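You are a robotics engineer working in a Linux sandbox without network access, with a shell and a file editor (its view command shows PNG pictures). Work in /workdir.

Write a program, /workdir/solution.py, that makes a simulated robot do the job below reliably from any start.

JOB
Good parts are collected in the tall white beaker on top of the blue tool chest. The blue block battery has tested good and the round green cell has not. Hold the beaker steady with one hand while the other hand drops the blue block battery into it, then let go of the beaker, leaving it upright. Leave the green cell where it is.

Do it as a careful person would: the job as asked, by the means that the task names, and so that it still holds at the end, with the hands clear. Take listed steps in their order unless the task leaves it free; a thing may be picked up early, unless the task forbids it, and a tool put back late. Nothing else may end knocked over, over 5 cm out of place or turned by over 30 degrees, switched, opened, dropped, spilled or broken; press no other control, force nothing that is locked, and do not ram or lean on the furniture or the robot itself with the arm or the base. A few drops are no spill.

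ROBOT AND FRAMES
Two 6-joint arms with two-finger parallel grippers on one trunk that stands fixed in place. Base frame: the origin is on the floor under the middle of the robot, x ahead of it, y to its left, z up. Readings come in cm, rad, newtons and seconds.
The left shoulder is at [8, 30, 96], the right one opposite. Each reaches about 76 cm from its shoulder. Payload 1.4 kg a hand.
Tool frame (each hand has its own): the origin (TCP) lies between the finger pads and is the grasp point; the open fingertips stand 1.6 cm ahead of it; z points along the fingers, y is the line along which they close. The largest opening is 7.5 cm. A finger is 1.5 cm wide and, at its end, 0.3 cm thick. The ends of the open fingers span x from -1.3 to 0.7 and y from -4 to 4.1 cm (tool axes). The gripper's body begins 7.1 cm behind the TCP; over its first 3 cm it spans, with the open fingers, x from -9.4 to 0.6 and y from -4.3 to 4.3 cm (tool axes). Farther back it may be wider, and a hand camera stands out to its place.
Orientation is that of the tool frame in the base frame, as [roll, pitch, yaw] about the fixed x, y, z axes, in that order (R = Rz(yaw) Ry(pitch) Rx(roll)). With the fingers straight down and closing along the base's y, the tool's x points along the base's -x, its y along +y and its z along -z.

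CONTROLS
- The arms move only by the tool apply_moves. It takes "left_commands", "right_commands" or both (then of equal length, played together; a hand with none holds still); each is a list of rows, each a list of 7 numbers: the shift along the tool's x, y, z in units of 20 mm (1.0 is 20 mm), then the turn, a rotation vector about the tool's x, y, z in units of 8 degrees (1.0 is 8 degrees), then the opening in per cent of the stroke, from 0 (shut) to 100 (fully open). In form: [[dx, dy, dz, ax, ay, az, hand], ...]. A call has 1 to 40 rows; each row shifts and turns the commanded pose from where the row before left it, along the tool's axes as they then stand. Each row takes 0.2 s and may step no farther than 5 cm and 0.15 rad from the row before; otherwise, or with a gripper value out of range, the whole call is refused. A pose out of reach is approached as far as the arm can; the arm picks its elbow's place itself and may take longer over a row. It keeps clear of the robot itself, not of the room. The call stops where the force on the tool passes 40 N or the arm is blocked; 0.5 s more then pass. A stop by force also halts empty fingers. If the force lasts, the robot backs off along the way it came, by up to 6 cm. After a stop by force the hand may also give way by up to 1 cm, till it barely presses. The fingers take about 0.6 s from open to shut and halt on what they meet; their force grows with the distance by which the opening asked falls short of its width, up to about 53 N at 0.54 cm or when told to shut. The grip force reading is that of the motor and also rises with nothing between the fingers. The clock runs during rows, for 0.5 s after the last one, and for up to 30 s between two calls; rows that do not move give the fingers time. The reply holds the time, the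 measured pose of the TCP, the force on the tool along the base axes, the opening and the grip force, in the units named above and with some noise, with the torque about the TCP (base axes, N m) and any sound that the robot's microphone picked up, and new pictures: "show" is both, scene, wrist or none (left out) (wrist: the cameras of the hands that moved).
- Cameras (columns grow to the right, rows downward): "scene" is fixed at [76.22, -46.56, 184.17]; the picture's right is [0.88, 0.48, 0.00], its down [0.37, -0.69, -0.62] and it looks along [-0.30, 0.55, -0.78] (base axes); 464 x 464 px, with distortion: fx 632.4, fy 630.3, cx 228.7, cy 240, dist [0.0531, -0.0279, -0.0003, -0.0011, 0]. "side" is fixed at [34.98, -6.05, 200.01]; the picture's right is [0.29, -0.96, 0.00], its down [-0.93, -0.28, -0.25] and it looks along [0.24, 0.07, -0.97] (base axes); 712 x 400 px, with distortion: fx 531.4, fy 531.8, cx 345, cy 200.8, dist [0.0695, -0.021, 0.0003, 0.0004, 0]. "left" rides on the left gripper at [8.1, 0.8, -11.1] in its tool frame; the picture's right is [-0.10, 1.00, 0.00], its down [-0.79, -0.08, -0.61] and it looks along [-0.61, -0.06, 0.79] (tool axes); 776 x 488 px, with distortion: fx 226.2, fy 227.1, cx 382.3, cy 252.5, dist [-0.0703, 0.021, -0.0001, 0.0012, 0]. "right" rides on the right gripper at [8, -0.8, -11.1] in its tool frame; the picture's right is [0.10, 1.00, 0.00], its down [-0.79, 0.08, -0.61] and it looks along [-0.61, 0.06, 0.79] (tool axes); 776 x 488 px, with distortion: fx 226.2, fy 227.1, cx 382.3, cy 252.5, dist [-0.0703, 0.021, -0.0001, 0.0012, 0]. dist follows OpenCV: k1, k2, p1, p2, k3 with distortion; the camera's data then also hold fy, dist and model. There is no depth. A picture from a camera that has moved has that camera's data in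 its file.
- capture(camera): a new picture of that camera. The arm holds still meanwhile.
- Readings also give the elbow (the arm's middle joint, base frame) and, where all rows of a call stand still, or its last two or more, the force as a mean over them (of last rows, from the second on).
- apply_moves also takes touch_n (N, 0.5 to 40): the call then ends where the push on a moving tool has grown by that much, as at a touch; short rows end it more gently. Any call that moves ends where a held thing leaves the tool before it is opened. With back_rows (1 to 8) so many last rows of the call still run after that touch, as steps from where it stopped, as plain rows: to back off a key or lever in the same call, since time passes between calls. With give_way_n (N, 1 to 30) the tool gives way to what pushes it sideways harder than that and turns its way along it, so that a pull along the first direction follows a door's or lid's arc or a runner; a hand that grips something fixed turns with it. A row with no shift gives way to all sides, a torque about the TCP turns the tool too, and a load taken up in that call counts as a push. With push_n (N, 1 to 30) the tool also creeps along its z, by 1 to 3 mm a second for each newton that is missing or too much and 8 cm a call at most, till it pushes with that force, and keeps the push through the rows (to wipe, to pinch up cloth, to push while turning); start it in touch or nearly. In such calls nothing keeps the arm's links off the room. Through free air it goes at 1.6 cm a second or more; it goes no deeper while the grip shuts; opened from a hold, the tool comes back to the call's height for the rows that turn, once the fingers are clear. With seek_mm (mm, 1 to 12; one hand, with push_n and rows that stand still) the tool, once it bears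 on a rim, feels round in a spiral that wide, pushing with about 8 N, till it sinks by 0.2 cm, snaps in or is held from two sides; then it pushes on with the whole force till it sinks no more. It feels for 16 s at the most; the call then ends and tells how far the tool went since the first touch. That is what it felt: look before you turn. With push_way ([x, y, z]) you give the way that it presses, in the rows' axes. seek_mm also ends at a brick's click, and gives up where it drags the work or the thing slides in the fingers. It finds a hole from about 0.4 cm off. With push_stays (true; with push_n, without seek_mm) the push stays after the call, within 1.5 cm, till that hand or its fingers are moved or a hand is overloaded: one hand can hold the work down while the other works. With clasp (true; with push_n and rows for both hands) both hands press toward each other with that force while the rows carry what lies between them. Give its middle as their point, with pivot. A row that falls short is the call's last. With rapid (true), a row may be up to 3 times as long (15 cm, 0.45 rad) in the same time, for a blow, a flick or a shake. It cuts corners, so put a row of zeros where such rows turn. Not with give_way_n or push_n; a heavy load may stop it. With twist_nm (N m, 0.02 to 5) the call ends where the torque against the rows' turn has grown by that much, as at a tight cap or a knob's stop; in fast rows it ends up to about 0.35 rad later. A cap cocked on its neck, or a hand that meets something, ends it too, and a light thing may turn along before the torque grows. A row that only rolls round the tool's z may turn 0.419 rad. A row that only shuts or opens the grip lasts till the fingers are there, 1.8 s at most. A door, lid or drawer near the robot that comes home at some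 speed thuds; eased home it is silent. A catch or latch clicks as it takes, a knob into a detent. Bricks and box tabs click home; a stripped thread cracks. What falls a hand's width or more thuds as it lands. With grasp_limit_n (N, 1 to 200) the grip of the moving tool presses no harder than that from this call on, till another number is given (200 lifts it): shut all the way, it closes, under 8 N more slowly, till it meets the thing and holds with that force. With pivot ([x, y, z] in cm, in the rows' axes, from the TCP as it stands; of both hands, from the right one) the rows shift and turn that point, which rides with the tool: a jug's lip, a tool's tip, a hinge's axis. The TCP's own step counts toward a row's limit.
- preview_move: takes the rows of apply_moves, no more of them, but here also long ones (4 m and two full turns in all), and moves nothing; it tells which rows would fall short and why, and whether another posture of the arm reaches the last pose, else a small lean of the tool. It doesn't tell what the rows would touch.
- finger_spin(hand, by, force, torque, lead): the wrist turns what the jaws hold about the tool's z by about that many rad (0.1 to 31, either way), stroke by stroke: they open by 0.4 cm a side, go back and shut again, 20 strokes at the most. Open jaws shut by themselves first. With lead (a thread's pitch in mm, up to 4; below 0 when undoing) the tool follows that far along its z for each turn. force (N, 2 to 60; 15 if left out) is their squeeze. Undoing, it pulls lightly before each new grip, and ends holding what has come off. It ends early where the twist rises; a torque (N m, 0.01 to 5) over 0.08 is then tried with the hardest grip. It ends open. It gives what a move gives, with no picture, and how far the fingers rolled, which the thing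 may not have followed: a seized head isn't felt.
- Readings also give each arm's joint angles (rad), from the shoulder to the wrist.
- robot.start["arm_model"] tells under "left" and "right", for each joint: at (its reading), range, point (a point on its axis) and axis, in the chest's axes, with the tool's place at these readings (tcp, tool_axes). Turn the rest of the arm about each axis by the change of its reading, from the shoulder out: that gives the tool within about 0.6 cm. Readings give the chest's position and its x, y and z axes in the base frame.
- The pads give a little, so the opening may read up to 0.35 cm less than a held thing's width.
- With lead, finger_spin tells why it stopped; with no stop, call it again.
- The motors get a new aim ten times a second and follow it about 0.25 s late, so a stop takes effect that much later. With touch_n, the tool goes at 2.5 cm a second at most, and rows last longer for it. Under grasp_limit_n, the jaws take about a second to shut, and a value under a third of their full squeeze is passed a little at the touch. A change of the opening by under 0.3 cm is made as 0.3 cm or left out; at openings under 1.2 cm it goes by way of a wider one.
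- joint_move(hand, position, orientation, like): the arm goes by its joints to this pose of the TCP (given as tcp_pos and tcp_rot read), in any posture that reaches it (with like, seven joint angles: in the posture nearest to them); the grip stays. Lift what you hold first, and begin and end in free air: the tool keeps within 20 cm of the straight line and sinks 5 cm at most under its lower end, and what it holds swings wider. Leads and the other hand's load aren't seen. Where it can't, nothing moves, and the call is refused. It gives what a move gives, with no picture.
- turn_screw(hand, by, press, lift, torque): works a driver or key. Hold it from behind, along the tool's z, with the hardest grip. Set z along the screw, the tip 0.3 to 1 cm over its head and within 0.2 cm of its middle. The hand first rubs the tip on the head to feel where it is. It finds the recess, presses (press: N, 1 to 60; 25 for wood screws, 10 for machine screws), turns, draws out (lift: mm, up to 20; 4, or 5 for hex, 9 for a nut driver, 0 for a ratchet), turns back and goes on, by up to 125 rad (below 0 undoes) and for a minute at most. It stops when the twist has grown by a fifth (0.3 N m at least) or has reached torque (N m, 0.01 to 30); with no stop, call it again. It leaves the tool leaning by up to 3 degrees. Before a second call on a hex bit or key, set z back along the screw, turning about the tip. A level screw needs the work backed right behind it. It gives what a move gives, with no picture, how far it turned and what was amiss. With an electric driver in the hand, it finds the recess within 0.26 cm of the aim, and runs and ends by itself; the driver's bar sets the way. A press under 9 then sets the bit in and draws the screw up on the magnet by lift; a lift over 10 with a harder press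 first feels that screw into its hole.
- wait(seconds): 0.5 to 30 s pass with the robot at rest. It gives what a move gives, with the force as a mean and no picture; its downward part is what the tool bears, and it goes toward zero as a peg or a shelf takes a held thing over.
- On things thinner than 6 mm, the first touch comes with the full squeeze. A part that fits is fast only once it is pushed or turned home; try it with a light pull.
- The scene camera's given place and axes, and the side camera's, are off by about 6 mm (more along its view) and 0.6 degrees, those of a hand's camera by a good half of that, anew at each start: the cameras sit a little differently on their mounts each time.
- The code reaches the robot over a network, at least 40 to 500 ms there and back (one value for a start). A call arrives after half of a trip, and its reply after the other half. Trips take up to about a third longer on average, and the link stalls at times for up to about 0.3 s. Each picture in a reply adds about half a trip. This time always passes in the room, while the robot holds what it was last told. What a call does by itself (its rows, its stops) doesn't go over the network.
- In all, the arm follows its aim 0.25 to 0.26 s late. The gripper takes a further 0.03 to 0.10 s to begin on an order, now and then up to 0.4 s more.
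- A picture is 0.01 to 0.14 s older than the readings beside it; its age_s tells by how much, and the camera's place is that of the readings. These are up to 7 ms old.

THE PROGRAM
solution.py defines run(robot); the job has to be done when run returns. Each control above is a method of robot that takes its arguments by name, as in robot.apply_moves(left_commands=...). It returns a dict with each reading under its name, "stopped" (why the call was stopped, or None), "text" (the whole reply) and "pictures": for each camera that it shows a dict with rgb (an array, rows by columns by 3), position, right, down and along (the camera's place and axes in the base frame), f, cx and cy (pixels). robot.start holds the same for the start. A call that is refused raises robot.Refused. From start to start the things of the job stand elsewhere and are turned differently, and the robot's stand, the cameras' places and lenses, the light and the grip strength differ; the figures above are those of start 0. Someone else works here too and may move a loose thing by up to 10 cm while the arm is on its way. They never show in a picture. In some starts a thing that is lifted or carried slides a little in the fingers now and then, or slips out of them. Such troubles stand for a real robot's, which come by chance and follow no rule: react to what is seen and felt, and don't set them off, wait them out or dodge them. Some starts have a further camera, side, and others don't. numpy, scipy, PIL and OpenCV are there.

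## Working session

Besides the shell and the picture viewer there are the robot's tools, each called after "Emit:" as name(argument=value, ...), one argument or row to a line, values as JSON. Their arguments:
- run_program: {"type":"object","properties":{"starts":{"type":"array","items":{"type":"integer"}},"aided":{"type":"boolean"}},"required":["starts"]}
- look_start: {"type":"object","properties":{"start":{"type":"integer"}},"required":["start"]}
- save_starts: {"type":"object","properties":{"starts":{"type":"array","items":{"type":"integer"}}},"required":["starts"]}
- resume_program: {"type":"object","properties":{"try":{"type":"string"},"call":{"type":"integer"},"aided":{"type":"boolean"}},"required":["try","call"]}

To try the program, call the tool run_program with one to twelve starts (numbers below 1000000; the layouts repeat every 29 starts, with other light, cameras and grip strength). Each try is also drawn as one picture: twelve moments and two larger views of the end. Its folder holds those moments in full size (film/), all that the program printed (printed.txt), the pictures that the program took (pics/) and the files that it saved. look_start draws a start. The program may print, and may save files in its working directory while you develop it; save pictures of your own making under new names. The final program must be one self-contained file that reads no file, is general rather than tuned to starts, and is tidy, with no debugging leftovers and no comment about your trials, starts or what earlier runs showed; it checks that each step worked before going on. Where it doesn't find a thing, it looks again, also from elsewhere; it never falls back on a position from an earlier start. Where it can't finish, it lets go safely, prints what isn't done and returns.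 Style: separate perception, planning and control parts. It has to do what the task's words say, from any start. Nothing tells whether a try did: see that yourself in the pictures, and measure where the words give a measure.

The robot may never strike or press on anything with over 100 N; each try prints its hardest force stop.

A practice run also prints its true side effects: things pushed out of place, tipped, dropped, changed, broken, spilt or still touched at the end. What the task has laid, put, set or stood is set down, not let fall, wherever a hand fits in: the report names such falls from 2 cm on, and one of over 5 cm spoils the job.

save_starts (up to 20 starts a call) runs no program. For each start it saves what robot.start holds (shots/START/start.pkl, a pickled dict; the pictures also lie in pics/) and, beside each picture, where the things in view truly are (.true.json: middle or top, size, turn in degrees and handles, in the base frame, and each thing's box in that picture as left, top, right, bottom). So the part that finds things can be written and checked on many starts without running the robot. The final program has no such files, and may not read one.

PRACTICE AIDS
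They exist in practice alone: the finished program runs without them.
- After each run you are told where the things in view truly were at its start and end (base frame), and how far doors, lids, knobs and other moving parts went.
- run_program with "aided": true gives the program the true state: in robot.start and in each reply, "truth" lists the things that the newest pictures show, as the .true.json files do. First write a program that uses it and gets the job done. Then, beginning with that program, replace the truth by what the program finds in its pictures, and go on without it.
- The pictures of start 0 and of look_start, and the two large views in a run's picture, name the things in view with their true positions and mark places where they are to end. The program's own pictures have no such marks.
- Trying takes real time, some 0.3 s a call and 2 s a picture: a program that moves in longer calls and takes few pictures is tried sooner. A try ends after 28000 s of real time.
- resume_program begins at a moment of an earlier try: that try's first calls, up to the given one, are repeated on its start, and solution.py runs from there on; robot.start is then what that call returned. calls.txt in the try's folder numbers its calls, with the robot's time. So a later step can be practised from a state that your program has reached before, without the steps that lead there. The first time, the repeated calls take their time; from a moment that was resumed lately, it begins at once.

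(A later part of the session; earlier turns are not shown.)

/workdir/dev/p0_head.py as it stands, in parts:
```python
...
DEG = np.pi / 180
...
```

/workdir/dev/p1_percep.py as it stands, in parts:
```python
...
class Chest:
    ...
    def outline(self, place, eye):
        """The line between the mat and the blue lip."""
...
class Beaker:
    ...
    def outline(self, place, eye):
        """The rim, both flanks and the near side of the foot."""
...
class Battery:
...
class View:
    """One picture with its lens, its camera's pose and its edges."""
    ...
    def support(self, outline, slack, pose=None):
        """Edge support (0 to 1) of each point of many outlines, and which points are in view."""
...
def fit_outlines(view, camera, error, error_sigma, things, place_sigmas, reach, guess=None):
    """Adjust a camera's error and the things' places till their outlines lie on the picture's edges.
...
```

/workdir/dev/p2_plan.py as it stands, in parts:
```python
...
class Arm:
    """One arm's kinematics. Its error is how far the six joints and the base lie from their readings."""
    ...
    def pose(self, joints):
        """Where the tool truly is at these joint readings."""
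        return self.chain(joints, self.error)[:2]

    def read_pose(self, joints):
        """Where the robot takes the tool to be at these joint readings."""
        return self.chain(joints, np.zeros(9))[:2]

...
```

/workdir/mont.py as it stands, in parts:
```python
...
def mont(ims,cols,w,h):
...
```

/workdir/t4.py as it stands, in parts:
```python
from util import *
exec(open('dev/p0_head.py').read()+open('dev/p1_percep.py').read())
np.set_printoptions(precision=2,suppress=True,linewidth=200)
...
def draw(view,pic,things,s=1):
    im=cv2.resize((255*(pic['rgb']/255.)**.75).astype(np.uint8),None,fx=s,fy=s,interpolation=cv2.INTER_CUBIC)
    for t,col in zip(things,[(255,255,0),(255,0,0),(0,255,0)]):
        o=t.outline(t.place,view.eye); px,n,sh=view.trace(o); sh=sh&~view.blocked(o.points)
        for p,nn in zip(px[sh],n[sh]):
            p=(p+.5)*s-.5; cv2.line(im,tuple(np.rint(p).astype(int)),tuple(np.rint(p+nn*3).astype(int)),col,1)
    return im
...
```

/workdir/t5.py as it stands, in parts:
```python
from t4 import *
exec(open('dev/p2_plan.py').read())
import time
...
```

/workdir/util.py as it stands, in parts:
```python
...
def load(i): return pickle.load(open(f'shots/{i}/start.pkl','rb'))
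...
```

View /workdir/start0/pics/000_scene.png

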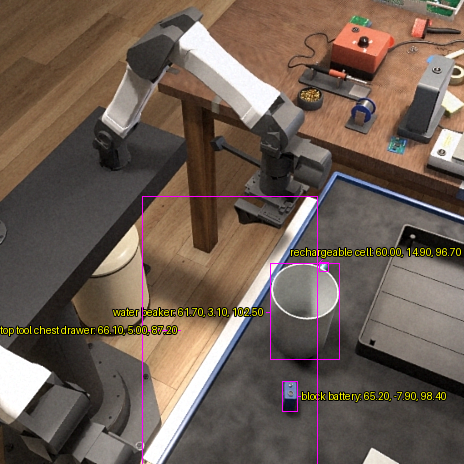

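Emit:
run_program(
  starts=[0,1,7,14,20,22,16],
  aided=true,
)

```text
start 0: the program ran to its end; ended at 37 s after 12 calls; force stops 0; side effects: none; picture: runs/004_start0/film.png
truly, at the start (base frame, cm): block battery middle [65.2, -7.9, 98.4], turned -64.0 degrees; water beaker middle [61.7, 3.1, 102.5], turned 5.0 degrees; rechargeable cell middle [60.0, 14.9, 96.7], turned -90.0 degrees; top tool chest drawer middle [66.1, 5.0, 87.2], slid to 0.0 (shut 0.0, open 37.5); second tool chest drawer middle [66.1, 5.0, 77.9], slid to 0.0 (shut 0.0, open 37.5); third tool chest drawer middle [66.1, 5.0, 68.5], slid to 0.0 (shut 0.0, open 37.5)
truly, at the end (base frame, cm): block battery middle [65.2, -7.9, 98.4], turned -64.0 degrees; water beaker middle [59.6, -0.5, 102.5], turned 10.0 degrees; rechargeable cell middle [60.0, 14.9, 96.7], turned -90.0 degrees; top tool chest drawer middle [66.1, 5.0, 87.2], slid to 0.0 (shut 0.0, open 37.5)
truly, parts that move: top tool chest drawer slides from 0 (shut) to 375 (open) mm: 0 at the start, 0 to 0 on the way, 0 at the end; second tool chest drawer slides from 0 (shut) to 375 (open) mm: 0 at the start, 0 to 0 on the way, 0 at the end; third tool chest drawer slides from 0 (shut) to 375 (open) mm: 0 at the start, 0 to 0 on the way, 0 at the end
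left home 1 [-0.   0.1  0.8  0.3  0.1  0. ]
right home 1 [-0.2  0.4  0.6  0.2 -0.3 -0. ]
left survey 1 [-0.  -0.6  0.5  0.4  0.1  0.2]
skip pinch False
left pinch 1 [ 0.3 -0.8  0.8 -0.3 -0.1 -0.3]
left drop 1 [0.3 0.4 0.2 0.3 0.5 0.3]
left home 1 [ 0.2  0.4  0.4 -0.2 -0.2 -0.4]
right survey 1 [-0.2  0.4 -1.   0.7 -0.1  0.2]
skip pinch False
right pinch 1 [-0.2 -0.3  0.6 -0.1  0.2  0.3]
right drop 1 [ 0.2  0.8 -0.1  0.1  0.3  0.3]
right pick 1 [ 0.2 -0.8  0.7 -0.4 -0.2 -0.4]
right pick 1 [-0.  -0.9  0.7  0.4 -0.1 -0.3]
right home 1 [-0.   0.7 -0.6 -0.2 -0.6 -0.3]

start 1: the program ran to its end; ended at 38 s after 11 calls; force stops 0; side effects: none; picture: runs/004_start1/film.png
truly, at the start (base frame, cm): block battery middle [58.2, -14.2, 98.4], turned 57.0 degrees; water beaker middle [61.3, -2.1, 102.5], turned -54.0 degrees; rechargeable cell middle [60.0, 10.5, 96.7], turned -90.0 degrees; top tool chest drawer middle [66.1, 10.0, 87.2], slid to 0.0 (shut 0.0, open 37.5); second tool chest drawer middle [66.1, 10.0, 77.9], slid to 0.0 (shut 0.0, open 37.5); third tool chest drawer middle [66.1, 10.0, 68.5], slid to 0.0 (shut 0.0, open 37.5); fourth tool chest drawer middle [66.1, 10.0, 59.2], slid to 0.0 (shut 0.0, open 37.5)
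truly, at the end (base frame, cm): block battery middle [58.2, -14.2, 98.4], turned 57.0 degrees; water beaker middle [61.3, -2.1, 102.5], turned -54.0 degrees; rechargeable cell middle [60.0, 10.5, 96.7], turned -90.0 degrees; top tool chest drawer middle [66.1, 10.0, 87.2], slid to 0.0 (shut 0.0, open 37.5)
truly, parts that move: top tool chest drawer slides from 0 (shut) to 375 (open) mm: 0 at the start, 0 to 0 on the way, 0 at the end; second tool chest drawer slides from 0 (shut) to 375 (open) mm: 0 at the start, 0 to 0 on the way, 0 at the end; third tool chest drawer slides from 0 (shut) to 375 (open) mm: 0 at the start, 0 to 0 on the way, 0 at the end; fourth tool chest drawer slides from 0 (shut) to 375 (open) mm: 0 at the start, 0 to 0 on the way, 0 at the end
left home 1 [-0.3 -0.1  1.2 -0.3 -0.3 -0.1]
right home 1 [-0.5  0.5  0.4 -0.  -0.6 -0.1]
left survey 1 [-0.3 -0.6  0.9  0.1 -0.2  0.1]
skip pinch False
skip pinch False
left drop 1 [ 0.4  0.7 -0.4  0.6  0.5  0.4]
left pick 2 [-0.1 -0.4 -0.4 -0.1 -0.2 -0. ]
skip pick True
left home 2 [ 0.2 -0.   0.5 -1.1 -0.1  0. ]
right survey 1 [-0.4 -0.6  0.5  0.2 -0.2  0.1]
skip pinch False
right pinch 1 [-0.  -1.   1.1 -0.2  0.2  0.2]
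right drop 1 [0.5 0.4 0.  0.3 0.7 0.4]
skip pick False
right pick 1 [ 0.2 -1.7  2.3 -1.2  0.1  0.4]
right home 1 [-0.1  0.5 -0.4  0.3 -0.4 -0.3]

start 7: the program ran to its end; ended at 42 s after 14 calls; force stops 0; side effects: none; picture: runs/004_start7/film.png
truly, at the start (base frame, cm): block battery middle [58.8, -8.7, 98.4], turned -153.0 degrees; water beaker middle [52.0, 2.0, 102.5], turned 5.0 degrees; rechargeable cell middle [50.0, 21.8, 96.7], turned -90.0 degrees; top tool chest drawer middle [56.1, 15.0, 87.2], slid to 0.0 (shut 0.0, open 37.5); second tool chest drawer middle [56.1, 15.0, 77.9], slid to 0.0 (shut 0.0, open 37.5); third tool chest drawer middle [56.1, 15.0, 68.5], slid to 0.0 (shut 0.0, open 37.5); fourth tool chest drawer middle [56.1, 15.0, 59.2], slid to 0.0 (shut 0.0, open 37.5); console top shell middle [73.0, 24.8, 97.9], turned -87.0 degrees; disc drive middle [75.9, -8.0, 98.0], turned -95.0 degrees
truly, at the end (base frame, cm): block battery middle [58.8, -8.7, 98.4], turned -153.0 degrees; water beaker middle [52.0, 2.0, 102.5], turned 5.0 degrees; rechargeable cell middle [50.0, 21.8, 96.7], turned -90.0 degrees; top tool chest drawer middle [56.1, 15.0, 87.2], slid to 0.0 (shut 0.0, open 37.5); console top shell middle [73.0, 24.8, 97.9], turned -87.0 degrees; second tool chest drawer middle [56.1, 15.0, 77.9], slid to 0.0 (shut 0.0, open 37.5)
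truly, parts that move: top tool chest drawer slides from 0 (shut) to 375 (open) mm: 0 at the start, 0 to 0 on the way, 0 at the end; second tool chest drawer slides from 0 (shut) to 375 (open) mm: 0 at the start, 0 to 0 on the way, 0 at the end; third tool chest drawer slides from 0 (shut) to 375 (open) mm: 0 at the start, 0 to 0 on the way, 0 at the end; fourth tool chest drawer slides from 0 (shut) to 375 (open) mm: 0 at the start, 0 to 0 on the way, 0 at the end
left home 2 [-0.1  0.2  0.4 -0.3  0.1  0.4]
right home 2 [-0.2  0.5  0.3  0.5 -0.1 -0.1]
left survey 1 [ 0.1 -0.3  0.3  0.8  0.4  0.3]
left pinch 1 [ 0.2 -0.6  0.8 -0.7  0.3  0. ]
left pinch 1 [ 0.1  0.8 -0.2  0.4  0.2 -0.1]
left drop 1 [ 0.2  0.3 -0.1  0.1  0.4  0.2]
left home 1 [ 0.3  0.2  0.7 -0.6 -0.3 -0.2]
right survey 1 [-0.1 -0.7  0.8  0.4 -0.1  0.2]
right pinch 1 [-0.2 -1.   1.3 -0.8 -0.1 -0.1]
right pinch 1 [0.1 0.6 0.5 0.  0.1 0.1]
right drop 1 [ 0.   0.5 -0.4  0.5  0.1  0.5]
right pick 2 [ 0.2 -0.7  0.8 -0.5 -0.3 -0.4]
right pick 1 [ 0.  -0.7 -0.5  0.6 -0.4 -0.4]
right home 1 [-0.5  0.4 -0.6 -0.3 -1.  -0.5]

start 14: the program ran to its end; ended at 44 s after 12 calls; force stops 0; side effects: none; picture: runs/004_start14/film.png
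truly, at the start (base frame, cm): block battery middle [60.4, -7.3, 98.4], turned -22.0 degrees; water beaker middle [69.4, 5.0, 102.5], turned 13.0 degrees; rechargeable cell middle [62.3, 25.0, 96.7], turned -90.0 degrees; top tool chest drawer middle [71.1, 10.0, 87.2], slid to 0.0 (shut 0.0, open 37.5); second tool chest drawer middle [71.1, 10.0, 77.9], slid to 0.0 (shut 0.0, open 37.5); third tool chest drawer middle [71.1, 10.0, 68.5], slid to 0.0 (shut 0.0, open 37.5)
truly, at the end (base frame, cm): block battery middle [60.4, -7.3, 98.4], turned -22.0 degrees; water beaker middle [69.4, 5.0, 102.5], turned 13.0 degrees; rechargeable cell middle [62.3, 25.0, 96.7], turned -90.0 degrees
truly, parts that move: top tool chest drawer slides from 0 (shut) to 375 (open) mm: 0 at the start, 0 to 0 on the way, 0 at the end; second tool chest drawer slides from 0 (shut) to 375 (open) mm: 0 at the start, 0 to 0 on the way, 0 at the end; third tool chest drawer slides from 0 (shut) to 375 (open) mm: 0 at the start, 0 to 0 on the way, 0 at the end
left home 1 [-0.5  0.5  0.3  0.1 -0.4 -0.1]
right home 1 [-0.5  0.5  0.2 -0.1 -0.3 -0.1]
skip survey False
left pinch 1 [-0.3 -0.4 -0.3  0.8 -0.6 -0.3]
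left pinch 1 [-0.1 -0.6 -0.5  0.7 -0.2 -0.2]
left drop 1 [ 0.1  0.7 -0.1  0.2  0.5  0.3]
left pick 2 [-0.2  0.3 -0.3  0.4 -0.2 -0.2]
left pick 1 [ 0.2 -0.8  0.6  0.7  0.4  0.5]
left home 1 [-0.1  0.2  0.1 -0.9 -0.1 -0.1]
skip survey False
right drop 1 [-0.1  0.6 -2.3  2.   0.5  0.3]
right pick 1 [-0.1  0.1  0.6 -0.5 -0.2 -0.4]
right pick 1 [ 0.3 -0.8 -0.4  0.4  0.5  0.4]
right home 1 [ 0.3  0.2 -0.1 -0.8  0.4  0.4]

start 20: the program ran to its end; ended at 40 s after 11 calls; force stops 0; side effects: none; picture: runs/004_start20/film.png
truly, at the start (base frame, cm): block battery middle [56.3, -21.7, 98.4], turned 31.0 degrees; water beaker middle [60.8, -8.4, 102.5], turned 83.0 degrees; rechargeable cell middle [60.0, 11.0, 96.7], turned -90.0 degrees; top tool chest drawer middle [66.1, 5.0, 87.2], slid to 0.0 (shut 0.0, open 37.5); second tool chest drawer middle [66.1, 5.0, 77.9], slid to 0.0 (shut 0.0, open 37.5); third tool chest drawer middle [66.1, 5.0, 68.5], slid to 0.0 (shut 0.0, open 37.5)
truly, at the end (base frame, cm): block battery middle [56.3, -21.7, 98.4], turned 31.0 degrees; water beaker middle [60.8, -8.4, 102.5], turned 83.0 degrees; rechargeable cell middle [60.0, 11.0, 96.7], turned -90.0 degrees; top tool chest drawer middle [66.1, 5.0, 87.2], slid to 0.0 (shut 0.0, open 37.5)
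truly, parts that move: top tool chest drawer slides from 0 (shut) to 375 (open) mm: 0 at the start, 0 to 0 on the way, 0 at the end; second tool chest drawer slides from 0 (shut) to 375 (open) mm: 0 at the start, 0 to 0 on the way, 0 at the end; third tool chest drawer slides from 0 (shut) to 375 (open) mm: 0 at the start, 0 to 0 on the way, 0 at the end
left home 1 [-0.2  0.5  0.4 -0.   0.1  0.1]
right home 1 [-0.2  0.4 -0.1  0.5 -0.1 -0.2]
skip survey False
skip pinch False
skip pinch False
left drop 1 [-0.4 -0.6  0.2  0.5 -0.   0.3]
left pick 2 [-0.1 -1.1  0.7 -0.8 -0.  -0.3]
skip pick True
left home 2 [ 0.5  0.3 -0.1 -0.6  0.   0.1]
right survey 1 [ 0.1 -0.4  0.4  0.6  0.   0.2]
right pinch 1 [ 0.3 -1.5  2.3 -1.3 -0.3 -0.4]
right pinch 1 [ 0.3  0.7 -0.   0.3 -0.  -0.3]
right drop 1 [ 0.2  0.5 -0.6  1.   0.3  0.2]
skip pick False
right pick 2 [ 0.1 -0.9  0.6 -0.   0.2  0.1]
right home 1 [-0.4  0.2 -0.1  0.3 -0.4 -0.6]

start 22: the program ran to its end; ended at 41 s after 11 calls; force stops 0; side effects: none; picture: runs/004_start22/film.png
truly, at the start (base frame, cm): block battery middle [61.9, -5.6, 98.4], turned 39.0 degrees; water beaker middle [58.7, 10.5, 102.5], turned 55.0 degrees; rechargeable cell middle [55.0, 30.2, 96.7], turned -90.0 degrees; top tool chest drawer middle [61.1, 20.0, 87.2], slid to 0.0 (shut 0.0, open 37.5); second tool chest drawer middle [61.1, 20.0, 77.9], slid to 0.0 (shut 0.0, open 37.5); third tool chest drawer middle [61.1, 20.0, 68.5], slid to 0.0 (shut 0.0, open 37.5); fourth tool chest drawer middle [61.1, 20.0, 59.2], slid to 0.0 (shut 0.0, open 37.5)
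truly, at the end (base frame, cm): block battery middle [61.9, -5.6, 98.4], turned 39.0 degrees; water beaker middle [58.7, 10.5, 102.5], turned 55.0 degrees; rechargeable cell middle [55.0, 30.2, 96.7], turned -90.0 degrees; top tool chest drawer middle [61.1, 20.0, 87.2], slid to 0.0 (shut 0.0, open 37.5)
truly, parts that move: top tool chest drawer slides from 0 (shut) to 375 (open) mm: 0 at the start, 0 to 0 on the way, 0 at the end; second tool chest drawer slides from 0 (shut) to 375 (open) mm: 0 at the start, 0 to 0 on the way, 0 at the end; third tool chest drawer slides from 0 (shut) to 375 (open) mm: 0 at the start, 0 to 0 on the way, 0 at the end; fourth tool chest drawer slides from 0 (shut) to 375 (open) mm: 0 at the start, 0 to 0 on the way, 0 at the end
left home 1 [-0.3  0.2  0.7 -0.6  0.   0.1]
right home 2 [-0.5  0.1  0.8  0.3  0.   0.2]
left survey 1 [-0.5 -0.3  0.2  0.9 -0.4 -0.1]
left pinch 1 [ 0.  -0.6 -0.8  0.6  0.4  0.2]
left pinch 1 [-0.  -0.4  1.4 -0.6  0.2  0.1]
left drop 1 [ 0.3  0.2 -0.3  0.5  0.6  0.6]
left home 1 [-0.1  0.4  0.4 -0.5 -0.7 -0.4]
skip survey False
skip pinch False
right pinch 1 [-0.1  0.1 -1.1  1.1 -0.4 -0.4]
right drop 1 [ 0.2  0.8 -0.2  0.3  0.3  0.2]
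skip pick False
right pick 1 [-0.  -1.9  2.5 -1.7 -0.4  0.2]
right home 1 [-0.   0.1  0.2 -0.4 -0.1 -0.3]

start 16: the program ran to its end; ended at 26 s after 8 calls; force stops 0; side effects: none; picture: runs/004_start16/film.png
truly, at the start (base frame, cm): block battery middle [63.1, 33.9, 98.4], turned 42.0 degrees; water beaker middle [47.9, 29.6, 102.5], turned 155.0 degrees; rechargeable cell middle [32.9, 44.9, 96.7], turned -45.0 degrees; top tool chest drawer middle [36.1, 50.3, 87.2], slid to 0.0 (shut 0.0, open 37.5); second tool chest drawer middle [36.1, 50.3, 77.9], slid to 0.0 (shut 0.0, open 37.5); console top shell middle [47.0, 63.3, 97.9], turned -42.0 degrees; third tool chest drawer middle [36.1, 50.3, 68.5], slid to 0.0 (shut 0.0, open 37.5); disc drive middle [66.4, 48.0, 98.0], turned -50.0 degrees
truly, at the end (base frame, cm): block battery middle [63.1, 33.9, 98.4], turned 42.0 degrees; water beaker middle [47.9, 29.6, 102.5], turned 155.0 degrees; rechargeable cell middle [32.9, 44.9, 96.7], turned -45.0 degrees; top tool chest drawer middle [36.1, 50.3, 87.2], slid to 0.0 (shut 0.0, open 37.5); console top shell middle [47.0, 63.3, 97.9], turned -42.0 degrees; disc drive middle [66.4, 48.0, 98.0], turned -50.0 degrees; second tool chest drawer middle [36.1, 50.3, 77.9], slid to 0.0 (shut 0.0, open 37.5)
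truly, parts that move: top tool chest drawer slides from 0 (shut) to 375 (open) mm: 0 at the start, 0 to 0 on the way, 0 at the end; second tool chest drawer slides from 0 (shut) to 375 (open) mm: 0 at the start, 0 to 0 on the way, 0 at the end; third tool chest drawer slides from 0 (shut) to 375 (open) mm: 0 at the start, 0 to 0 on the way, 0 at the end
left home 1 [ 0.1  0.1  0.7 -0.   0.2 -0.1]
right home 1 [-0.6  0.6  0.4  0.2 -0.5 -0. ]
left survey 1 [ 0.4  0.3 -0.3  0.1  0.5  0.3]
left pinch 1 [ 0.1 -0.8  0.9 -0.6  0.5  0.3]
left pinch 1 [ 0.1 -0.2  0.1  0.2  0.2  0.1]
left drop 1 [ 0.4  0.1 -0.7  1.5  0.5  0.1]
left home 1 [-0.1 -0.6  0.8 -0.6 -0.3 -0.3]
skip survey False
skip drop False
right home 1 [-0.6  0.6  0.2  0.2 -0.5 -0. ]
```

View /workdir/runs/004_start0/film.png

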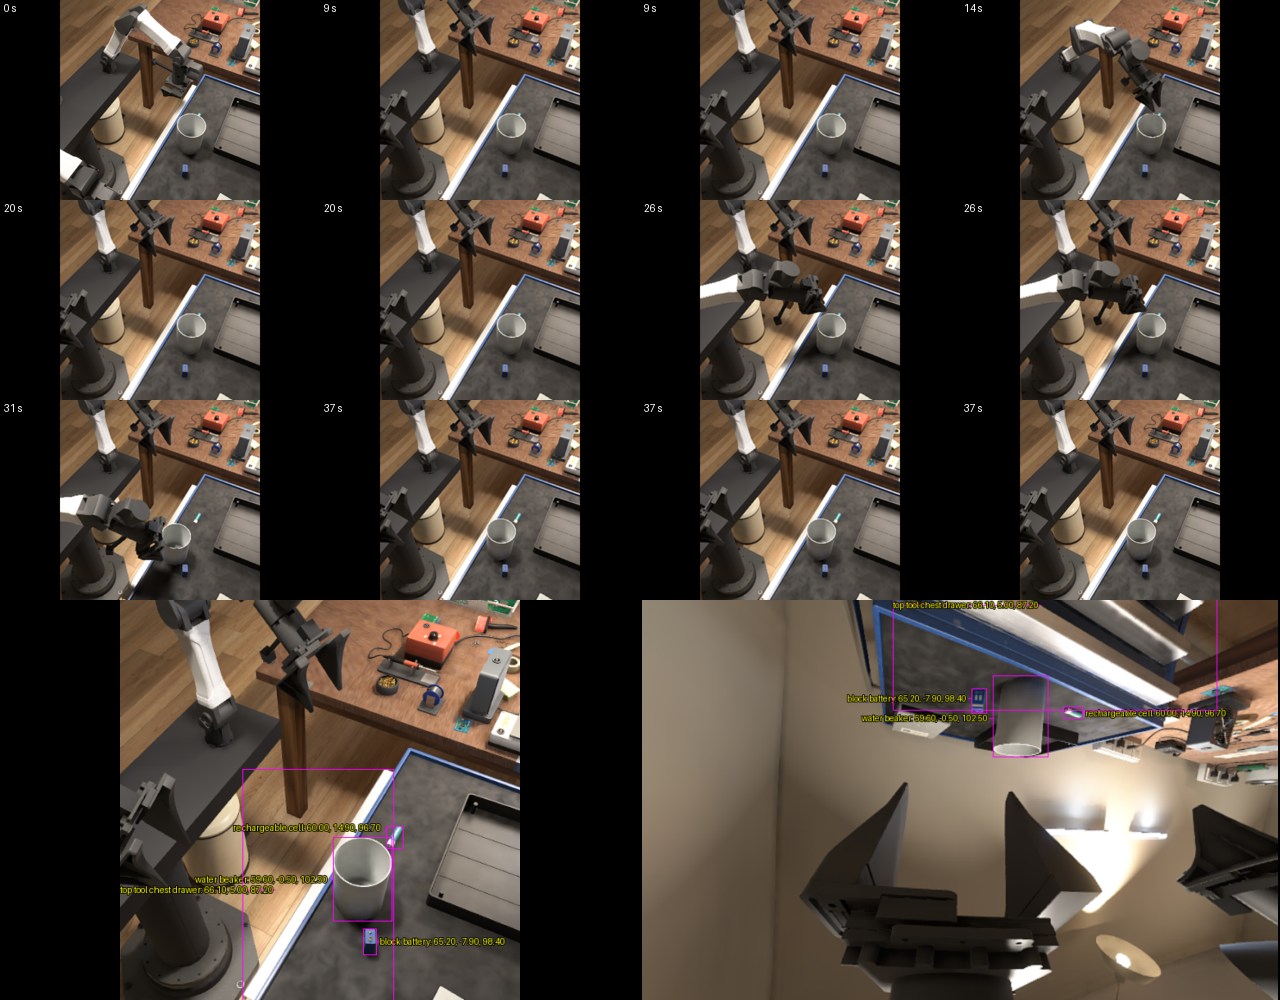

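```bash
cd /workdir && cat mont.py; ls runs/004_start0 runs/004_start0/pics runs/004_start0/film; cat runs/004_start0/calls.txt | cut -c1-300; python3 -c "
import pickle
from util import *
d=pickle.load(open('runs/004_start0/log.pkl','rb'))
print(d['start'].keys()); print(d['log'][0]['pic'].keys())
ims=[(l['side']+' '+l['tag'],l['pic']['rgb'][::-1,::-1].copy()) for l in d['log']]
cv2.imwrite('v/a.png',mont(ims,3,620,390)[...,::-1])
"
```

```text
import pickle, sys, numpy as np, cv2
def mont(ims,cols,w,h):
    rows=(len(ims)+cols-1)//cols
    out=np.zeros((rows*h,cols*w,3),np.uint8)
    for k,(n,im) in enumerate(ims):
        s=min(w/im.shape[1],h/im.shape[0])
        im=cv2.resize(im,None,fx=s,fy=s,interpolation=cv2.INTER_AREA if s<1 else cv2.INTER_CUBIC)[:h,:w].copy()
        cv2.putText(im,str(n),(4,16),cv2.FONT_HERSHEY_SIMPLEX,0.55,(255,255,0),2)
        out[k//cols*h:k//cols*h+im.shape[0],k%cols*w:k%cols*w+im.shape[1]]=im
    return out
if __name__=='__main__':
    S={i:pickle.load(open(f'shots/{i}/start.pkl','rb')) for i in range(40)}
    for a in range(0,40,20):
        cv2.imwrite(f'v/scene{a}.png',mont([(i,S[i]['pictures']['scene']['rgb']) for i in range(a,a+20)],5,400,400)[...,::-1])
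        cv2.imwrite(f'v/side{a}.png',mont([(i,S[i]['pictures']['side']['rgb']) for i in range(a,a+20)],4,500,290)[...,::-1])
    for i in S:
        p=S[i]['pictures']; print(i,p['side']['position'],p['side']['along'],p['side']['rgb'].shape,p['side']['f'],p['scene']['f'],p['left']['f'],p['left']['rgb'].shape,S[i]['left_tcp_rot'],S[i]['right_tcp_rot'])
runs/004_start0:
calls.txt
film
film.png
log.pkl
pics
printed.txt
solution.py

runs/004_start0/film:
00_0s.png
01_9s.png
02_9s.png
03_14s.png
04_20s.png
05_20s.png
06_26s.png
07_26s.png
08_31s.png
09_37s.png
10_37s.png
11_37s.png

runs/004_start0/pics:
000_left.json
000_left.png
000_right.json
000_right.png
000_scene.json
000_scene.png
000_side.json
000_side.png
001_left.json
001_left.png
002_right.json
002_right.png
004_left.json
004_left.png
005_left.json
005_left.png
007_left.json
007_left.png
008_left.json
008_left.png
010_right.json
010_right.png
011_right.json
011_right.png
013_right.json
013_right.png
014_right.json
014_right.png
016_right.json
016_right.png
017_right.json
017_right.png
1 4.2 s apply_moves
2 8.7 s apply_moves
3 11.6 s apply_moves
4 14.1 s apply_moves
5 17.0 s apply_moves
6 20.5 s apply_moves
7 23.8 s apply_moves
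8 26.3 s apply_moves
9 28.3 s apply_moves
10 31.4 s apply_moves
11 33.3 s apply_moves
12 37.4 s apply_moves
dict_keys(['stopped', 'text', 'time', 'left_tcp_pos', 'left_tcp_rot', 'left_force', 'left_ft_torque', 'left_gripper_width', 'left_grip_force', 'left_joint angles', 'left_elbow', 'right_tcp_pos', 'right_tcp_rot', 'right_force', 'right_ft_torque', 'right_gripper_width', 'right_grip_force', 'right_joint angles', 'right_elbow', 'chest position', 'chest axes', 'truth', 'arm_model'])
dict_keys(['position', 'right', 'down', 'along', 'f', 'cx', 'cy', 'fy', 'dist', 'model', 'age_s', 'rgb'])
```

View /workdir/v/a.png

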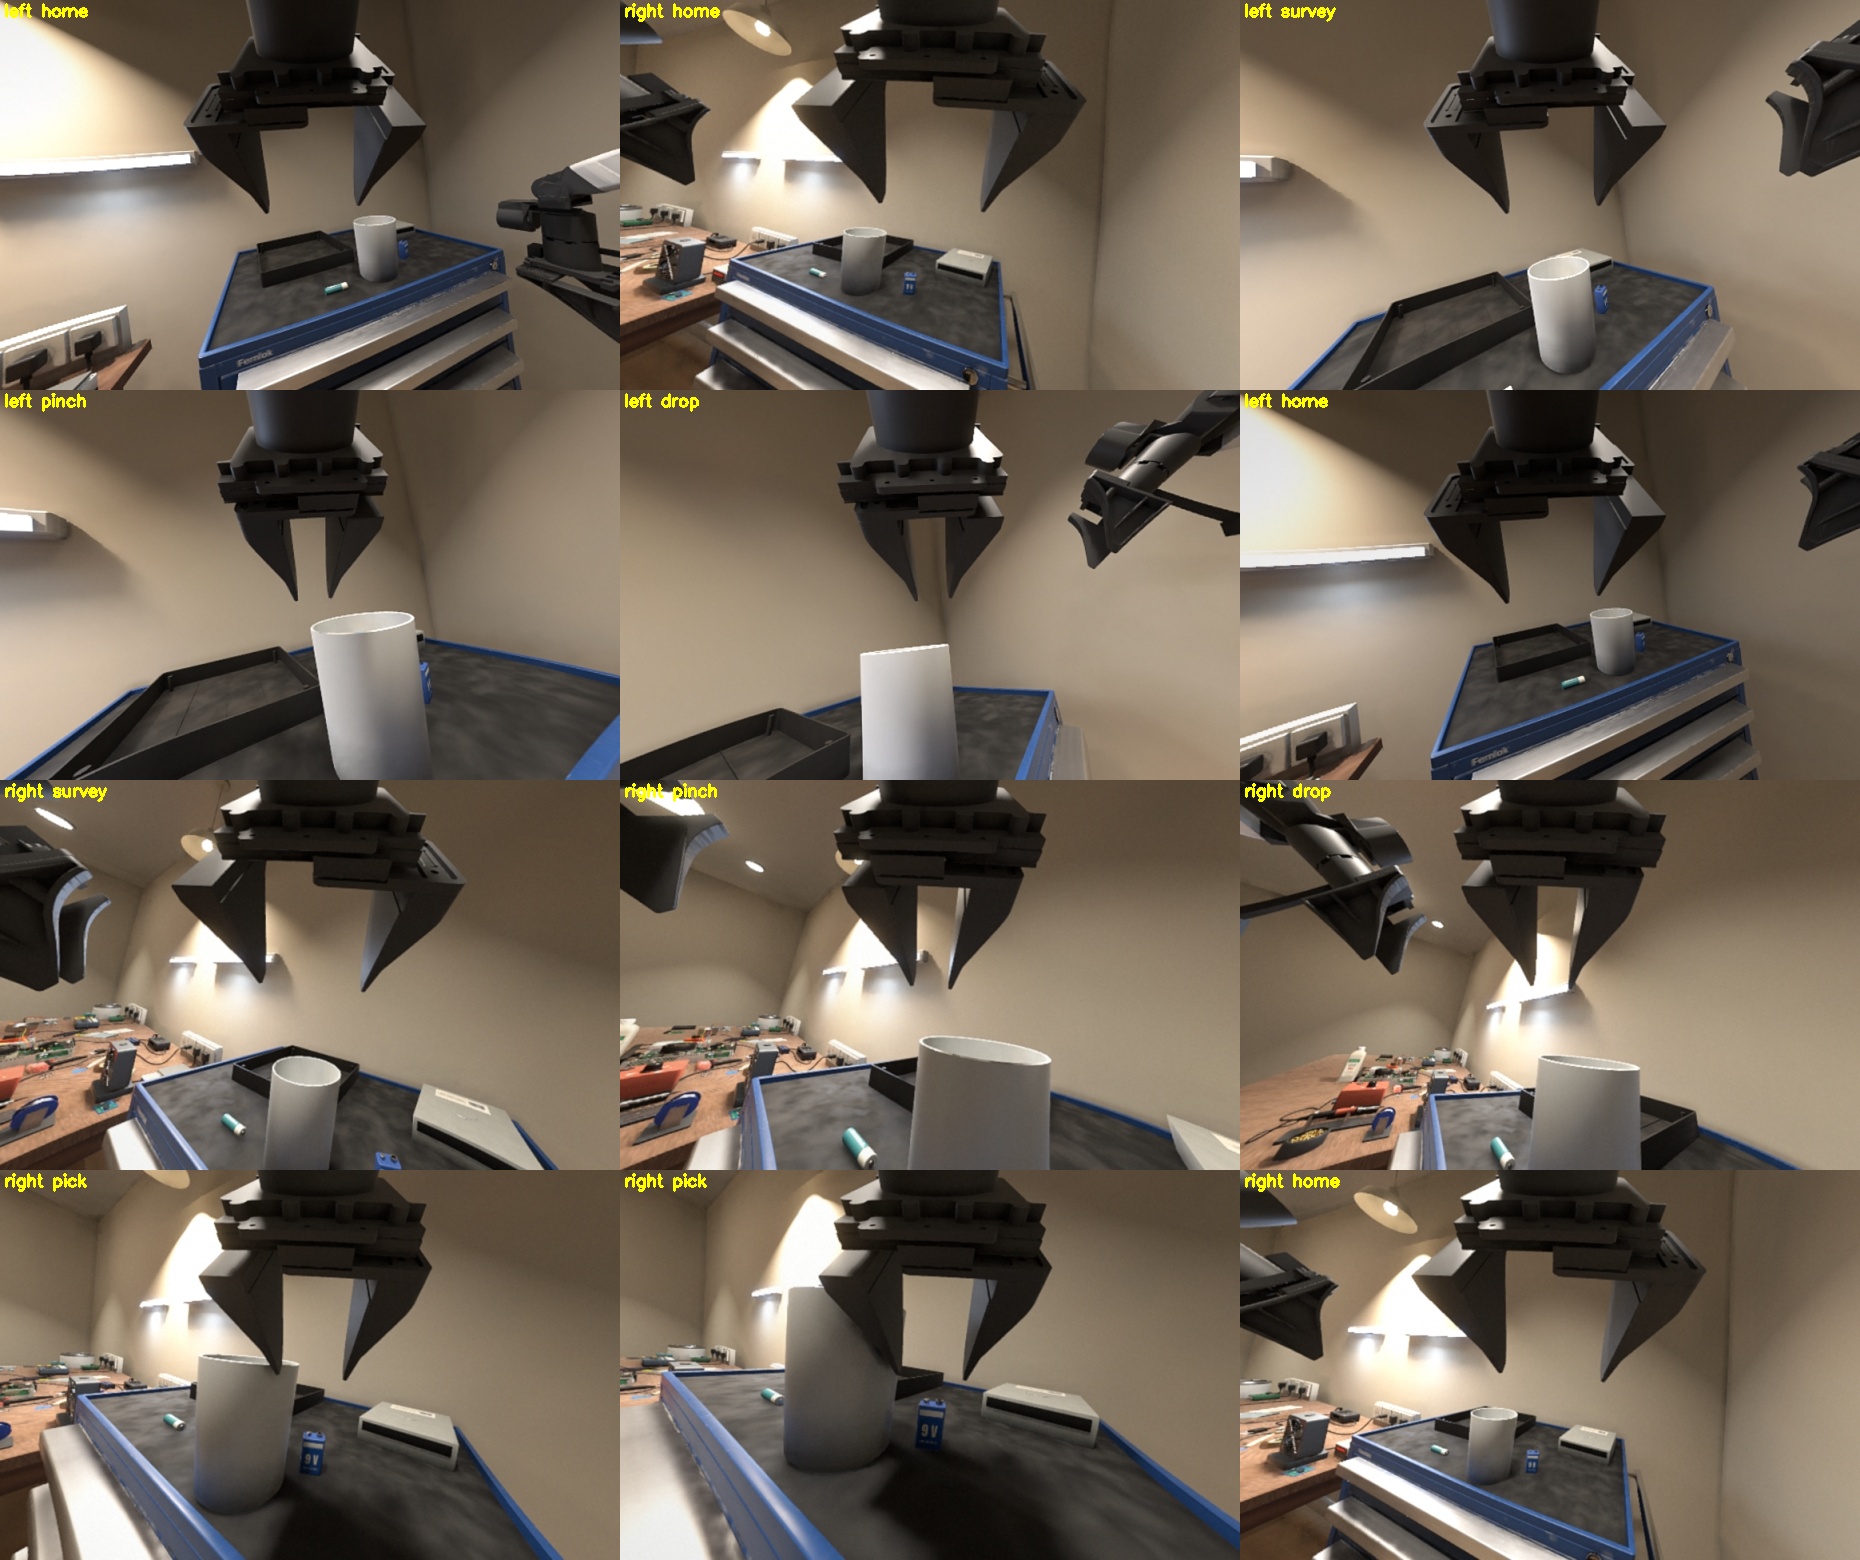

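```bash
cd /workdir && cat > t6.py <<'EOF'
from util import *
import time,sys
exec(open('dev/p0_head.py').read()+open('dev/p1_percep.py').read()+open('dev/p2_plan.py').read())
from t4 import draw
np.set_printoptions(precision=2,suppress=True,linewidth=200)
def getrun(name):
    d=pickle.load(open(f'runs/{name}/log.pkl','rb')); st=d['start']
    A={s:Arm(s,st['arm_model'][s],st['chest position']) for s in('left','right')}
    return d,A
def tcp_camera(view,p,R):
    e=(view.eye-p)@R; ax=view.axes@R
    def cam(err):
        Rt=R@Rotation.from_rotvec(err[...,:3]).as_matrix()
        return p+err[...,3:]@R.T+Rt@e, ax@np.swapaxes(Rt,-1,-2)
    return cam
def align(v,cam,things,sig,n=1500,seed=0):
    rng=np.random.default_rng(seed); mean=np.zeros(len(sig)); cand=mean[None]
    for slack,sp,keep in((10,1,30),(6,.35,20),(3,.15,4)):
        E=cand[rng.integers(len(cand),size=n)]+rng.normal(size=(n,len(sig)))*sig*sp; pose=cam(E); sc=-0.003*((E/sig)**2).sum(1)
        for t in things:
            o=t.outline(np.tile(t.place,(n,1)),pose[0]); val,sh=v.support(o,slack,pose); sc+=val.sum(1)/(0.5*sh.sum(1)+0.5*np.median(sh.sum(1))+8)
        cand=E[np.argsort(-sc)[:keep]]
    fits=[fit_outlines(v,cam,mean,sig,things,[[.02,.02,.0002],[.03,.03,1],[.03,.03,.01]],6,guess=c) for c in cand]
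    f=max(fits,key=lambda f:f.matched.sum()); v.eye,v.axes=cam(f.error); return f
if __name__=='__main__':
    res={}
    for i in (0,1,7,14,20,22,16):
        d,A=getrun(f'004_start{i}'); T=[Chest(d['things'][0]),Beaker(d['things'][1]),Battery(d['things'][2])]; ims=[]
        for k,l in enumerate(d['log']):
            if i==0 and k>=9: T[1]=Beaker(np.array([59.6,-.5,0]))
            v=View(l['pic']); p,R=A[l['side']].read_pose(l['q']); cam=tcp_camera(v,p,R); t=time.time()
            f=align(v,cam,T,np.array([.06]*3+[.8]*3)); res[i,k]=f.error
            print(i,k,l['side'][0],l['tag'].ljust(6),f.error[:3]/DEG,f.error[3:],(R@f.error[3:]),f.matched,f.in_view,round(time.time()-t,1))
            ims.append((l['side']+l['tag'],draw(v,l['pic'],f.things)[::-1,::-1][170:].copy()))
        cv2.imwrite(f'v/al{i}.png',mont(ims,3,700,290)[...,::-1])
    pickle.dump(res,open('v/res.pkl','wb'))
EOF
sed -i 's/^exec(open/if "Chest" not in dir(): exec(open/' t4.py; python3 t6.py
```

```text
0 0 l home   [-0.22  2.28  3.22] [1.38 0.01 0.18] [-0.65  0.14 -1.22] [56. 54. 24.] [78. 72. 24.] 9.0
0 1 r home   [ 1.99 -0.97 -0.65] [-0.51  0.06  0.31] [0.51 0.21 0.23] [57. 41. 30.] [78. 72. 32.] 8.2
0 2 l survey [-0.51  4.15  3.11] [0.96 0.2  0.51] [ 0.04  0.2  -1.09] [17. 59. 25.] [55. 72. 32.] 8.4
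0 3 l pinch  [0.88 2.86 4.09] [1.41 0.14 0.62] [-0.11  0.18 -1.53] [14. 62. 13.] [37. 64. 14.] 9.5
0 4 l drop   [1.47 2.15 1.98] [1.93 0.51 0.47] [ 0.32  0.38 -1.99] [21. 40.  0.] [30. 41.  0.] 8.4
0 5 l home   [0.11 2.26 3.41] [ 1.36 -0.16  0.18] [-0.66 -0.01 -1.21] [55. 54. 24.] [78. 72. 24.] 9.4
0 6 r survey [ 1.44 -0.9  -1.07] [-0.51  0.05  1.5 ] [ 1.31  0.83 -0.31] [32. 50.  0.] [59. 63. 10.] 7.9
0 7 r pinch  [ 1.56 -0.24 -0.95] [-0.51  0.09  1.28] [ 0.99  0.96 -0.05] [21. 44.  0.] [30. 52.  0.] 8.2
0 8 r drop   [ 1.41  0.32 -0.87] [-0.59  0.28  1.53] [0.75 1.48 0.16] [19. 32.  0.] [27. 33.  0.] 8.3
0 9 r pick   [ 1.17 -0.75 -0.06] [-0.42  0.18  0.3 ] [0.37 0.38 0.13] [27. 16. 28.] [59. 51. 32.] 8.0
0 10 r pick   [ 1.   -1.86 -2.31] [-0.29  0.01  0.61] [ 0.58  0.3  -0.18] [15. 19. 31.] [58. 51. 32.] 5.9
0 11 r home   [ 1.78 -1.   -0.76] [-0.56  0.32  0.35] [0.48 0.48 0.26] [59. 46. 28.] [78. 72. 32.] 7.1
1 0 l home   [-0.7  -1.58  3.65] [-0.59  0.08 -0.21] [0.19 0.03 0.6 ] [51. 47. 26.] [71. 72. 32.] 7.4
1 1 r home   [ 0.16 -1.06 -1.38] [ 0.09  0.14 -0.34] [-0.35  0.06  0.13] [60. 43. 25.] [79. 72. 32.] 8.9
1 2 l survey [ 0.8  -0.72  4.26] [-1.05  0.2   0.65] [ 1.05 -0.37  0.57] [15. 62. 22.] [39. 63. 32.] 8.3
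1 3 l drop   [0.4  0.11 4.12] [-0.98 -0.24  0.75] [ 0.41 -0.93  0.74] [ 4. 52. 10.] [17. 52. 27.] 5.5
1 4 l pick   [ 1.52 -0.41  4.23] [-0.85  0.07 -0.29] [0.11 0.02 0.89] [10. 42. 29.] [32. 46. 32.] 4.5
1 5 l home   [-0.32 -1.64  3.77] [-0.6  -0.01 -0.24] [ 0.13 -0.05  0.63] [48. 44. 25.] [68. 72. 32.] 6.6
1 6 r survey [ 1.05 -0.56 -1.28] [-0.32  0.48  0.07] [-0.02  0.53  0.25] [40. 59.  0.] [61. 64.  0.] 6.7
1 7 r pinch  [ 0.17 -0.34 -1.93] [-0.13  0.06 -0.13] [-0.07  0.02  0.17] [32. 51.  0.] [45. 57.  0.] 6.5
1 8 r drop   [-0.17  0.11 -1.94] [-0.47  0.29  0.11] [-0.07  0.36  0.42] [23. 31.  0.] [35. 33.  0.] 6.4
1 9 r pick   [ 0.39 -0.13 -1.93] [-0.4   0.32 -0.35] [-0.25  0.2   0.53] [45. 34. 18.] [76. 53. 32.] 4.0
1 10 r home   [ 0.11 -1.03 -1.41] [ 0.06  0.14 -0.39] [-0.38  0.06  0.17] [59. 41. 26.] [79. 72. 32.] 5.2
7 0 l home   [-0.06  5.03  1.35] [1.44 0.05 1.18] [ 0.14 -0.   -1.86] [41. 50.  0.] [61. 72.  0.] 4.9
7 1 r home   [ 1.75 -1.52 -2.22] [0.02 0.08 0.23] [ 0.13  0.13 -0.16] [60. 34. 32.] [78. 72. 32.] 5.0
7 2 l survey [0.06 6.65 1.2 ] [1.28 0.64 1.67] [ 0.99  0.15 -1.96] [10. 66.  0.] [40. 72.  9.] 5.0
7 3 l pinch  [1.31 5.17 1.71] [1.57 0.28 1.7 ] [ 0.45  0.07 -2.29] [12. 56.  0.] [37. 69.  0.] 5.8
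7 4 l pinch  [0.04 5.86 1.59] [1.65 0.48 1.14] [ 0.09  0.51 -2.  ] [12. 45.  0.] [36. 72.  0.] 6.3
7 5 l drop   [ 1.83  4.69 -0.71] [2.01 0.72 1.26] [ 0.97 -0.14 -2.28] [14. 39.  0.] [24. 41.  0.] 6.6
7 6 l home   [0.25 4.83 1.61] [ 1.61 -0.04  1.39] [ 0.18 -0.1  -2.11] [42. 52.  0.] [61. 72.  0.] 7.1
7 7 r survey [ 1.95 -1.33 -2.3 ] [0.2  0.22 0.15] [-0.1   0.2  -0.25] [44. 36. 18.] [67. 65. 21.] 6.7
7 8 r pinch  [ 1.57 -1.07 -2.67] [-0.13  0.35  0.67] [ 0.31  0.64 -0.28] [29. 54.  0.] [58. 56.  0.] 6.1
7 9 r pinch  [ 1.63 -0.82 -2.8 ] [-0.12  0.46  0.6 ] [ 0.19  0.69 -0.27] [28. 55.  1.] [50. 61. 12.] 6.0
7 10 r drop   [ 1.28 -0.18 -2.76] [-0.08  0.29  1.01] [ 0.29  0.99 -0.19] [22. 26.  0.] [32. 33.  0.] 5.0
7 11 r pick   [ 2.05 -0.56 -2.48] [-0.3   0.51 -0.01] [-0.05  0.54  0.22] [45. 34. 28.] [64. 72. 32.] 5.4
7 12 r pick   [ 1.96 -0.04 -2.21] [-0.22  0.21  0.11] [0.11 0.3  0.08] [37. 28. 26.] [63. 51. 32.] 3.7
7 13 r home   [ 1.63 -1.64 -2.19] [0.09 0.1  0.27] [ 0.12  0.16 -0.23] [57. 34. 32.] [75. 72. 32.] 5.8
14 0 l home   [-2.1  -1.36  0.71] [ 0.52  0.02 -0.8 ] [-0.94  0.14  0.05] [57. 56. 27.] [80. 72. 32.] 6.8
14 1 r home   [-1.36 -1.47 -0.22] [-0.36  0.23 -0.55] [-0.29  0.16  0.61] [50. 48. 19.] [79. 72. 32.] 7.5
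14 2 l pinch  [ 1.13 -0.42  1.69] [ 0.3  -0.27 -0.12] [-0.24 -0.23 -0.26] [ 6. 46.  0.] [21. 46.  0.] 7.4
14 3 l pinch  [-0.06 -1.1   1.02] [ 0.64 -0.54 -0.39] [-0.64 -0.41 -0.52] [ 8. 28.  0.] [22. 31.  0.] 6.6
14 4 l drop   [-0.58 -0.63  0.88] [ 0.75 -0.12  0.18] [-0.11 -0.07 -0.77] [20. 30.  8.] [26. 35. 23.] 6.5
14 5 l pick   [-2.18 -1.39  0.88] [ 0.6  -0.3  -0.56] [-0.82  0.   -0.3 ] [23. 49. 26.] [53. 53. 32.] 4.3
14 6 l pick   [-2.22 -1.37  0.82] [ 0.53 -0.56 -0.6 ] [-0.92 -0.24 -0.22] [23. 49. 13.] [50. 53. 32.] 4.6
14 7 l home   [-1.84 -1.38  0.81] [ 0.5  -0.11 -0.78] [-0.93  0.01  0.03] [57. 56. 27.] [80. 72. 32.] 5.2
14 8 r drop   [-1.55 -0.53 -1.06] [-0.71 -0.12 -0.6 ] [-0.15 -0.38  0.84] [20. 47.  0.] [27. 52.  0.] 5.4
14 9 r pick   [-1.24  0.99  0.28] [-0.19  0.09 -0.13] [0.02 0.09 0.23] [26. 46. 27.] [59. 53. 32.] 4.5
14 10 r pick   [-1.33  0.99  0.18] [-0.29  0.22 -0.42] [-0.12  0.28  0.46] [23. 47. 26.] [54. 53. 32.] 3.8
14 11 r home   [-1.56 -1.45 -0.33] [-0.36  0.39 -0.59] [-0.37  0.3   0.63] [50. 48. 19.] [79. 72. 32.] 5.2
20 0 l home   [ 0.92  1.28 -1.73] [0.81 0.09 0.48] [-0.06  0.11 -0.94] [52. 48. 19.] [77. 72. 32.] 5.0
20 1 r home   [ 1.01 -0.28 -2.18] [-0.24 -0.02  1.19] [ 1.1   0.12 -0.5 ] [63. 41. 30.] [79. 72. 32.] 5.2
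20 2 l drop   [ 2.33  1.21 -2.03] [0.89 0.9  0.42] [ 0.85  0.33 -0.98] [10. 36. 14.] [21. 36. 32.] 6.6
20 3 l pick   [ 0.9   1.46 -1.12] [1.18 1.01 0.76] [ 0.94  0.51 -1.36] [17. 41. 15.] [30. 51. 32.] 5.1
20 4 l home   [ 1.26  1.2  -1.42] [ 0.85 -0.02  0.51] [-0.07  0.01 -0.99] [49. 55. 21.] [74. 72. 32.] 7.2
20 5 r survey [ 0.92  0.11 -2.27] [-0.38 -0.24  1.16] [ 1.2   0.22 -0.26] [49. 37.  0.] [65. 65.  0.] 7.2
20 6 r pinch  [ 1.22  0.15 -2.05] [-0.54  0.32  1.56] [ 1.5   0.66 -0.39] [27. 48.  0.] [46. 57.  0.] 6.1
20 7 r pinch  [ 1.33  0.56 -2.01] [-0.59  0.34  1.55] [ 1.51  0.67 -0.38] [23. 53.  0.] [35. 63.  0.] 5.5
20 8 r drop   [ 0.63  0.74 -2.05] [-0.67 -0.07  1.28] [1.06 0.93 0.29] [30. 28.  0.] [38. 32.  0.] 5.1
20 9 r pick   [ 0.72  0.71 -2.41] [-0.83  0.25  1.08] [ 0.96  0.86 -0.52] [53. 25. 25.] [72. 51. 32.] 5.3
20 10 r home   [ 0.94 -0.27 -2.16] [-0.25  0.    1.2 ] [ 1.11  0.15 -0.49] [62. 42. 29.] [79. 72. 32.] 5.3
22 0 l home   [ 0.63 -4.04 -0.15] [-0.53 -0.37 -1.21] [-0.72 -0.3   1.13] [44. 50. 25.] [61. 72. 32.] 5.8
22 1 r home   [0.64 0.   0.46] [ 0.4  -0.21  0.52] [ 0.25 -0.12 -0.63] [54. 44. 32.] [77. 72. 32.] 6.4
22 2 l survey [ 1.83 -3.61  0.69] [-0.83 -0.12 -0.45] [-0.   -0.12  0.94] [16. 59. 26.] [38. 61. 32.] 6.3
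22 3 l pinch  [ 1.32 -3.75  0.61] [-0.61 -0.48 -0.67] [-0.35 -0.38  0.88] [16. 48. 24.] [31. 55. 32.] 6.2
22 4 l pinch  [ 1.01 -3.35  0.39] [-0.59 -0.32 -0.72] [-0.33 -0.22  0.9 ] [ 7. 59. 26.] [29. 62. 32.] 5.9
22 5 l drop   [ 1.11 -2.67  1.57] [-1.05 -0.57 -0.66] [-0.64 -0.16  1.19] [ 8. 49. 22.] [16. 50. 32.] 6.1
22 6 l home   [ 0.92 -4.08  0.11] [-0.5  -0.53 -1.19] [-0.74 -0.44  1.1 ] [45. 52. 26.] [60. 72. 32.] 5.6
22 7 r pinch  [0.49 0.54 0.19] [0.25 0.3  0.57] [ 0.25  0.47 -0.43] [15. 29.  0.] [27. 34.  0.] 6.0
22 8 r drop   [0.09 1.39 0.47] [0.13 0.21 0.81] [ 0.18  0.75 -0.34] [22. 33.  0.] [32. 35.  0.] 5.1
22 9 r pick   [0.99 0.59 0.03] [0.04 0.4  0.07] [-0.24  0.32 -0.08] [36. 36. 26.] [73. 53. 32.] 3.8
22 10 r home   [ 0.5  -0.06  0.37] [ 0.44 -0.2   0.49] [ 0.22 -0.13 -0.64] [53. 43. 32.] [78. 72. 32.] 5.4
16 0 l home   [2.52 1.58 0.37] [ 0.42 -0.51  1.07] [ 0.73 -0.35 -0.97] [ 3. 63. 13.] [34. 64. 22.] 5.3
16 1 r home   [ 0.37  1.24 -2.99] [ 0.87 -0.29  0.79] [ 0.28 -0.14 -1.17] [60. 47. 30.] [81. 72. 32.] 6.1
16 2 l survey [ 1.82  2.05 -0.03] [ 0.28 -0.38  1.32] [ 1.   -0.39 -0.91] [ 2. 64.  0.] [29. 65.  0.] 5.6
16 3 l pinch  [ 1.29  1.28 -1.18] [0.2  0.07 1.08] [ 0.63 -0.04 -0.9 ] [ 4. 59.  0.] [22. 66.  0.] 5.7
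16 4 l pinch  [ 1.82  1.4  -0.81] [0.28 0.21 0.94] [ 0.5   0.13 -0.86] [ 3. 55.  0.] [19. 68.  0.] 5.4
16 5 l drop   [ 1.9  -0.88 -0.22] [ 1.08 -0.24  0.77] [ 0.31 -0.41 -1.24] [ 3. 30. 14.] [15. 35. 18.] 5.2
16 6 l home   [2.47 1.54 0.36] [ 0.42 -0.53  1.02] [ 0.71 -0.37 -0.92] [ 2. 62. 11.] [34. 62. 22.] 4.9
16 7 r home   [ 0.32  1.16 -3.03] [ 0.87 -0.29  0.79] [ 0.28 -0.14 -1.17] [61. 44. 31.] [81. 72. 32.] 5.0
```

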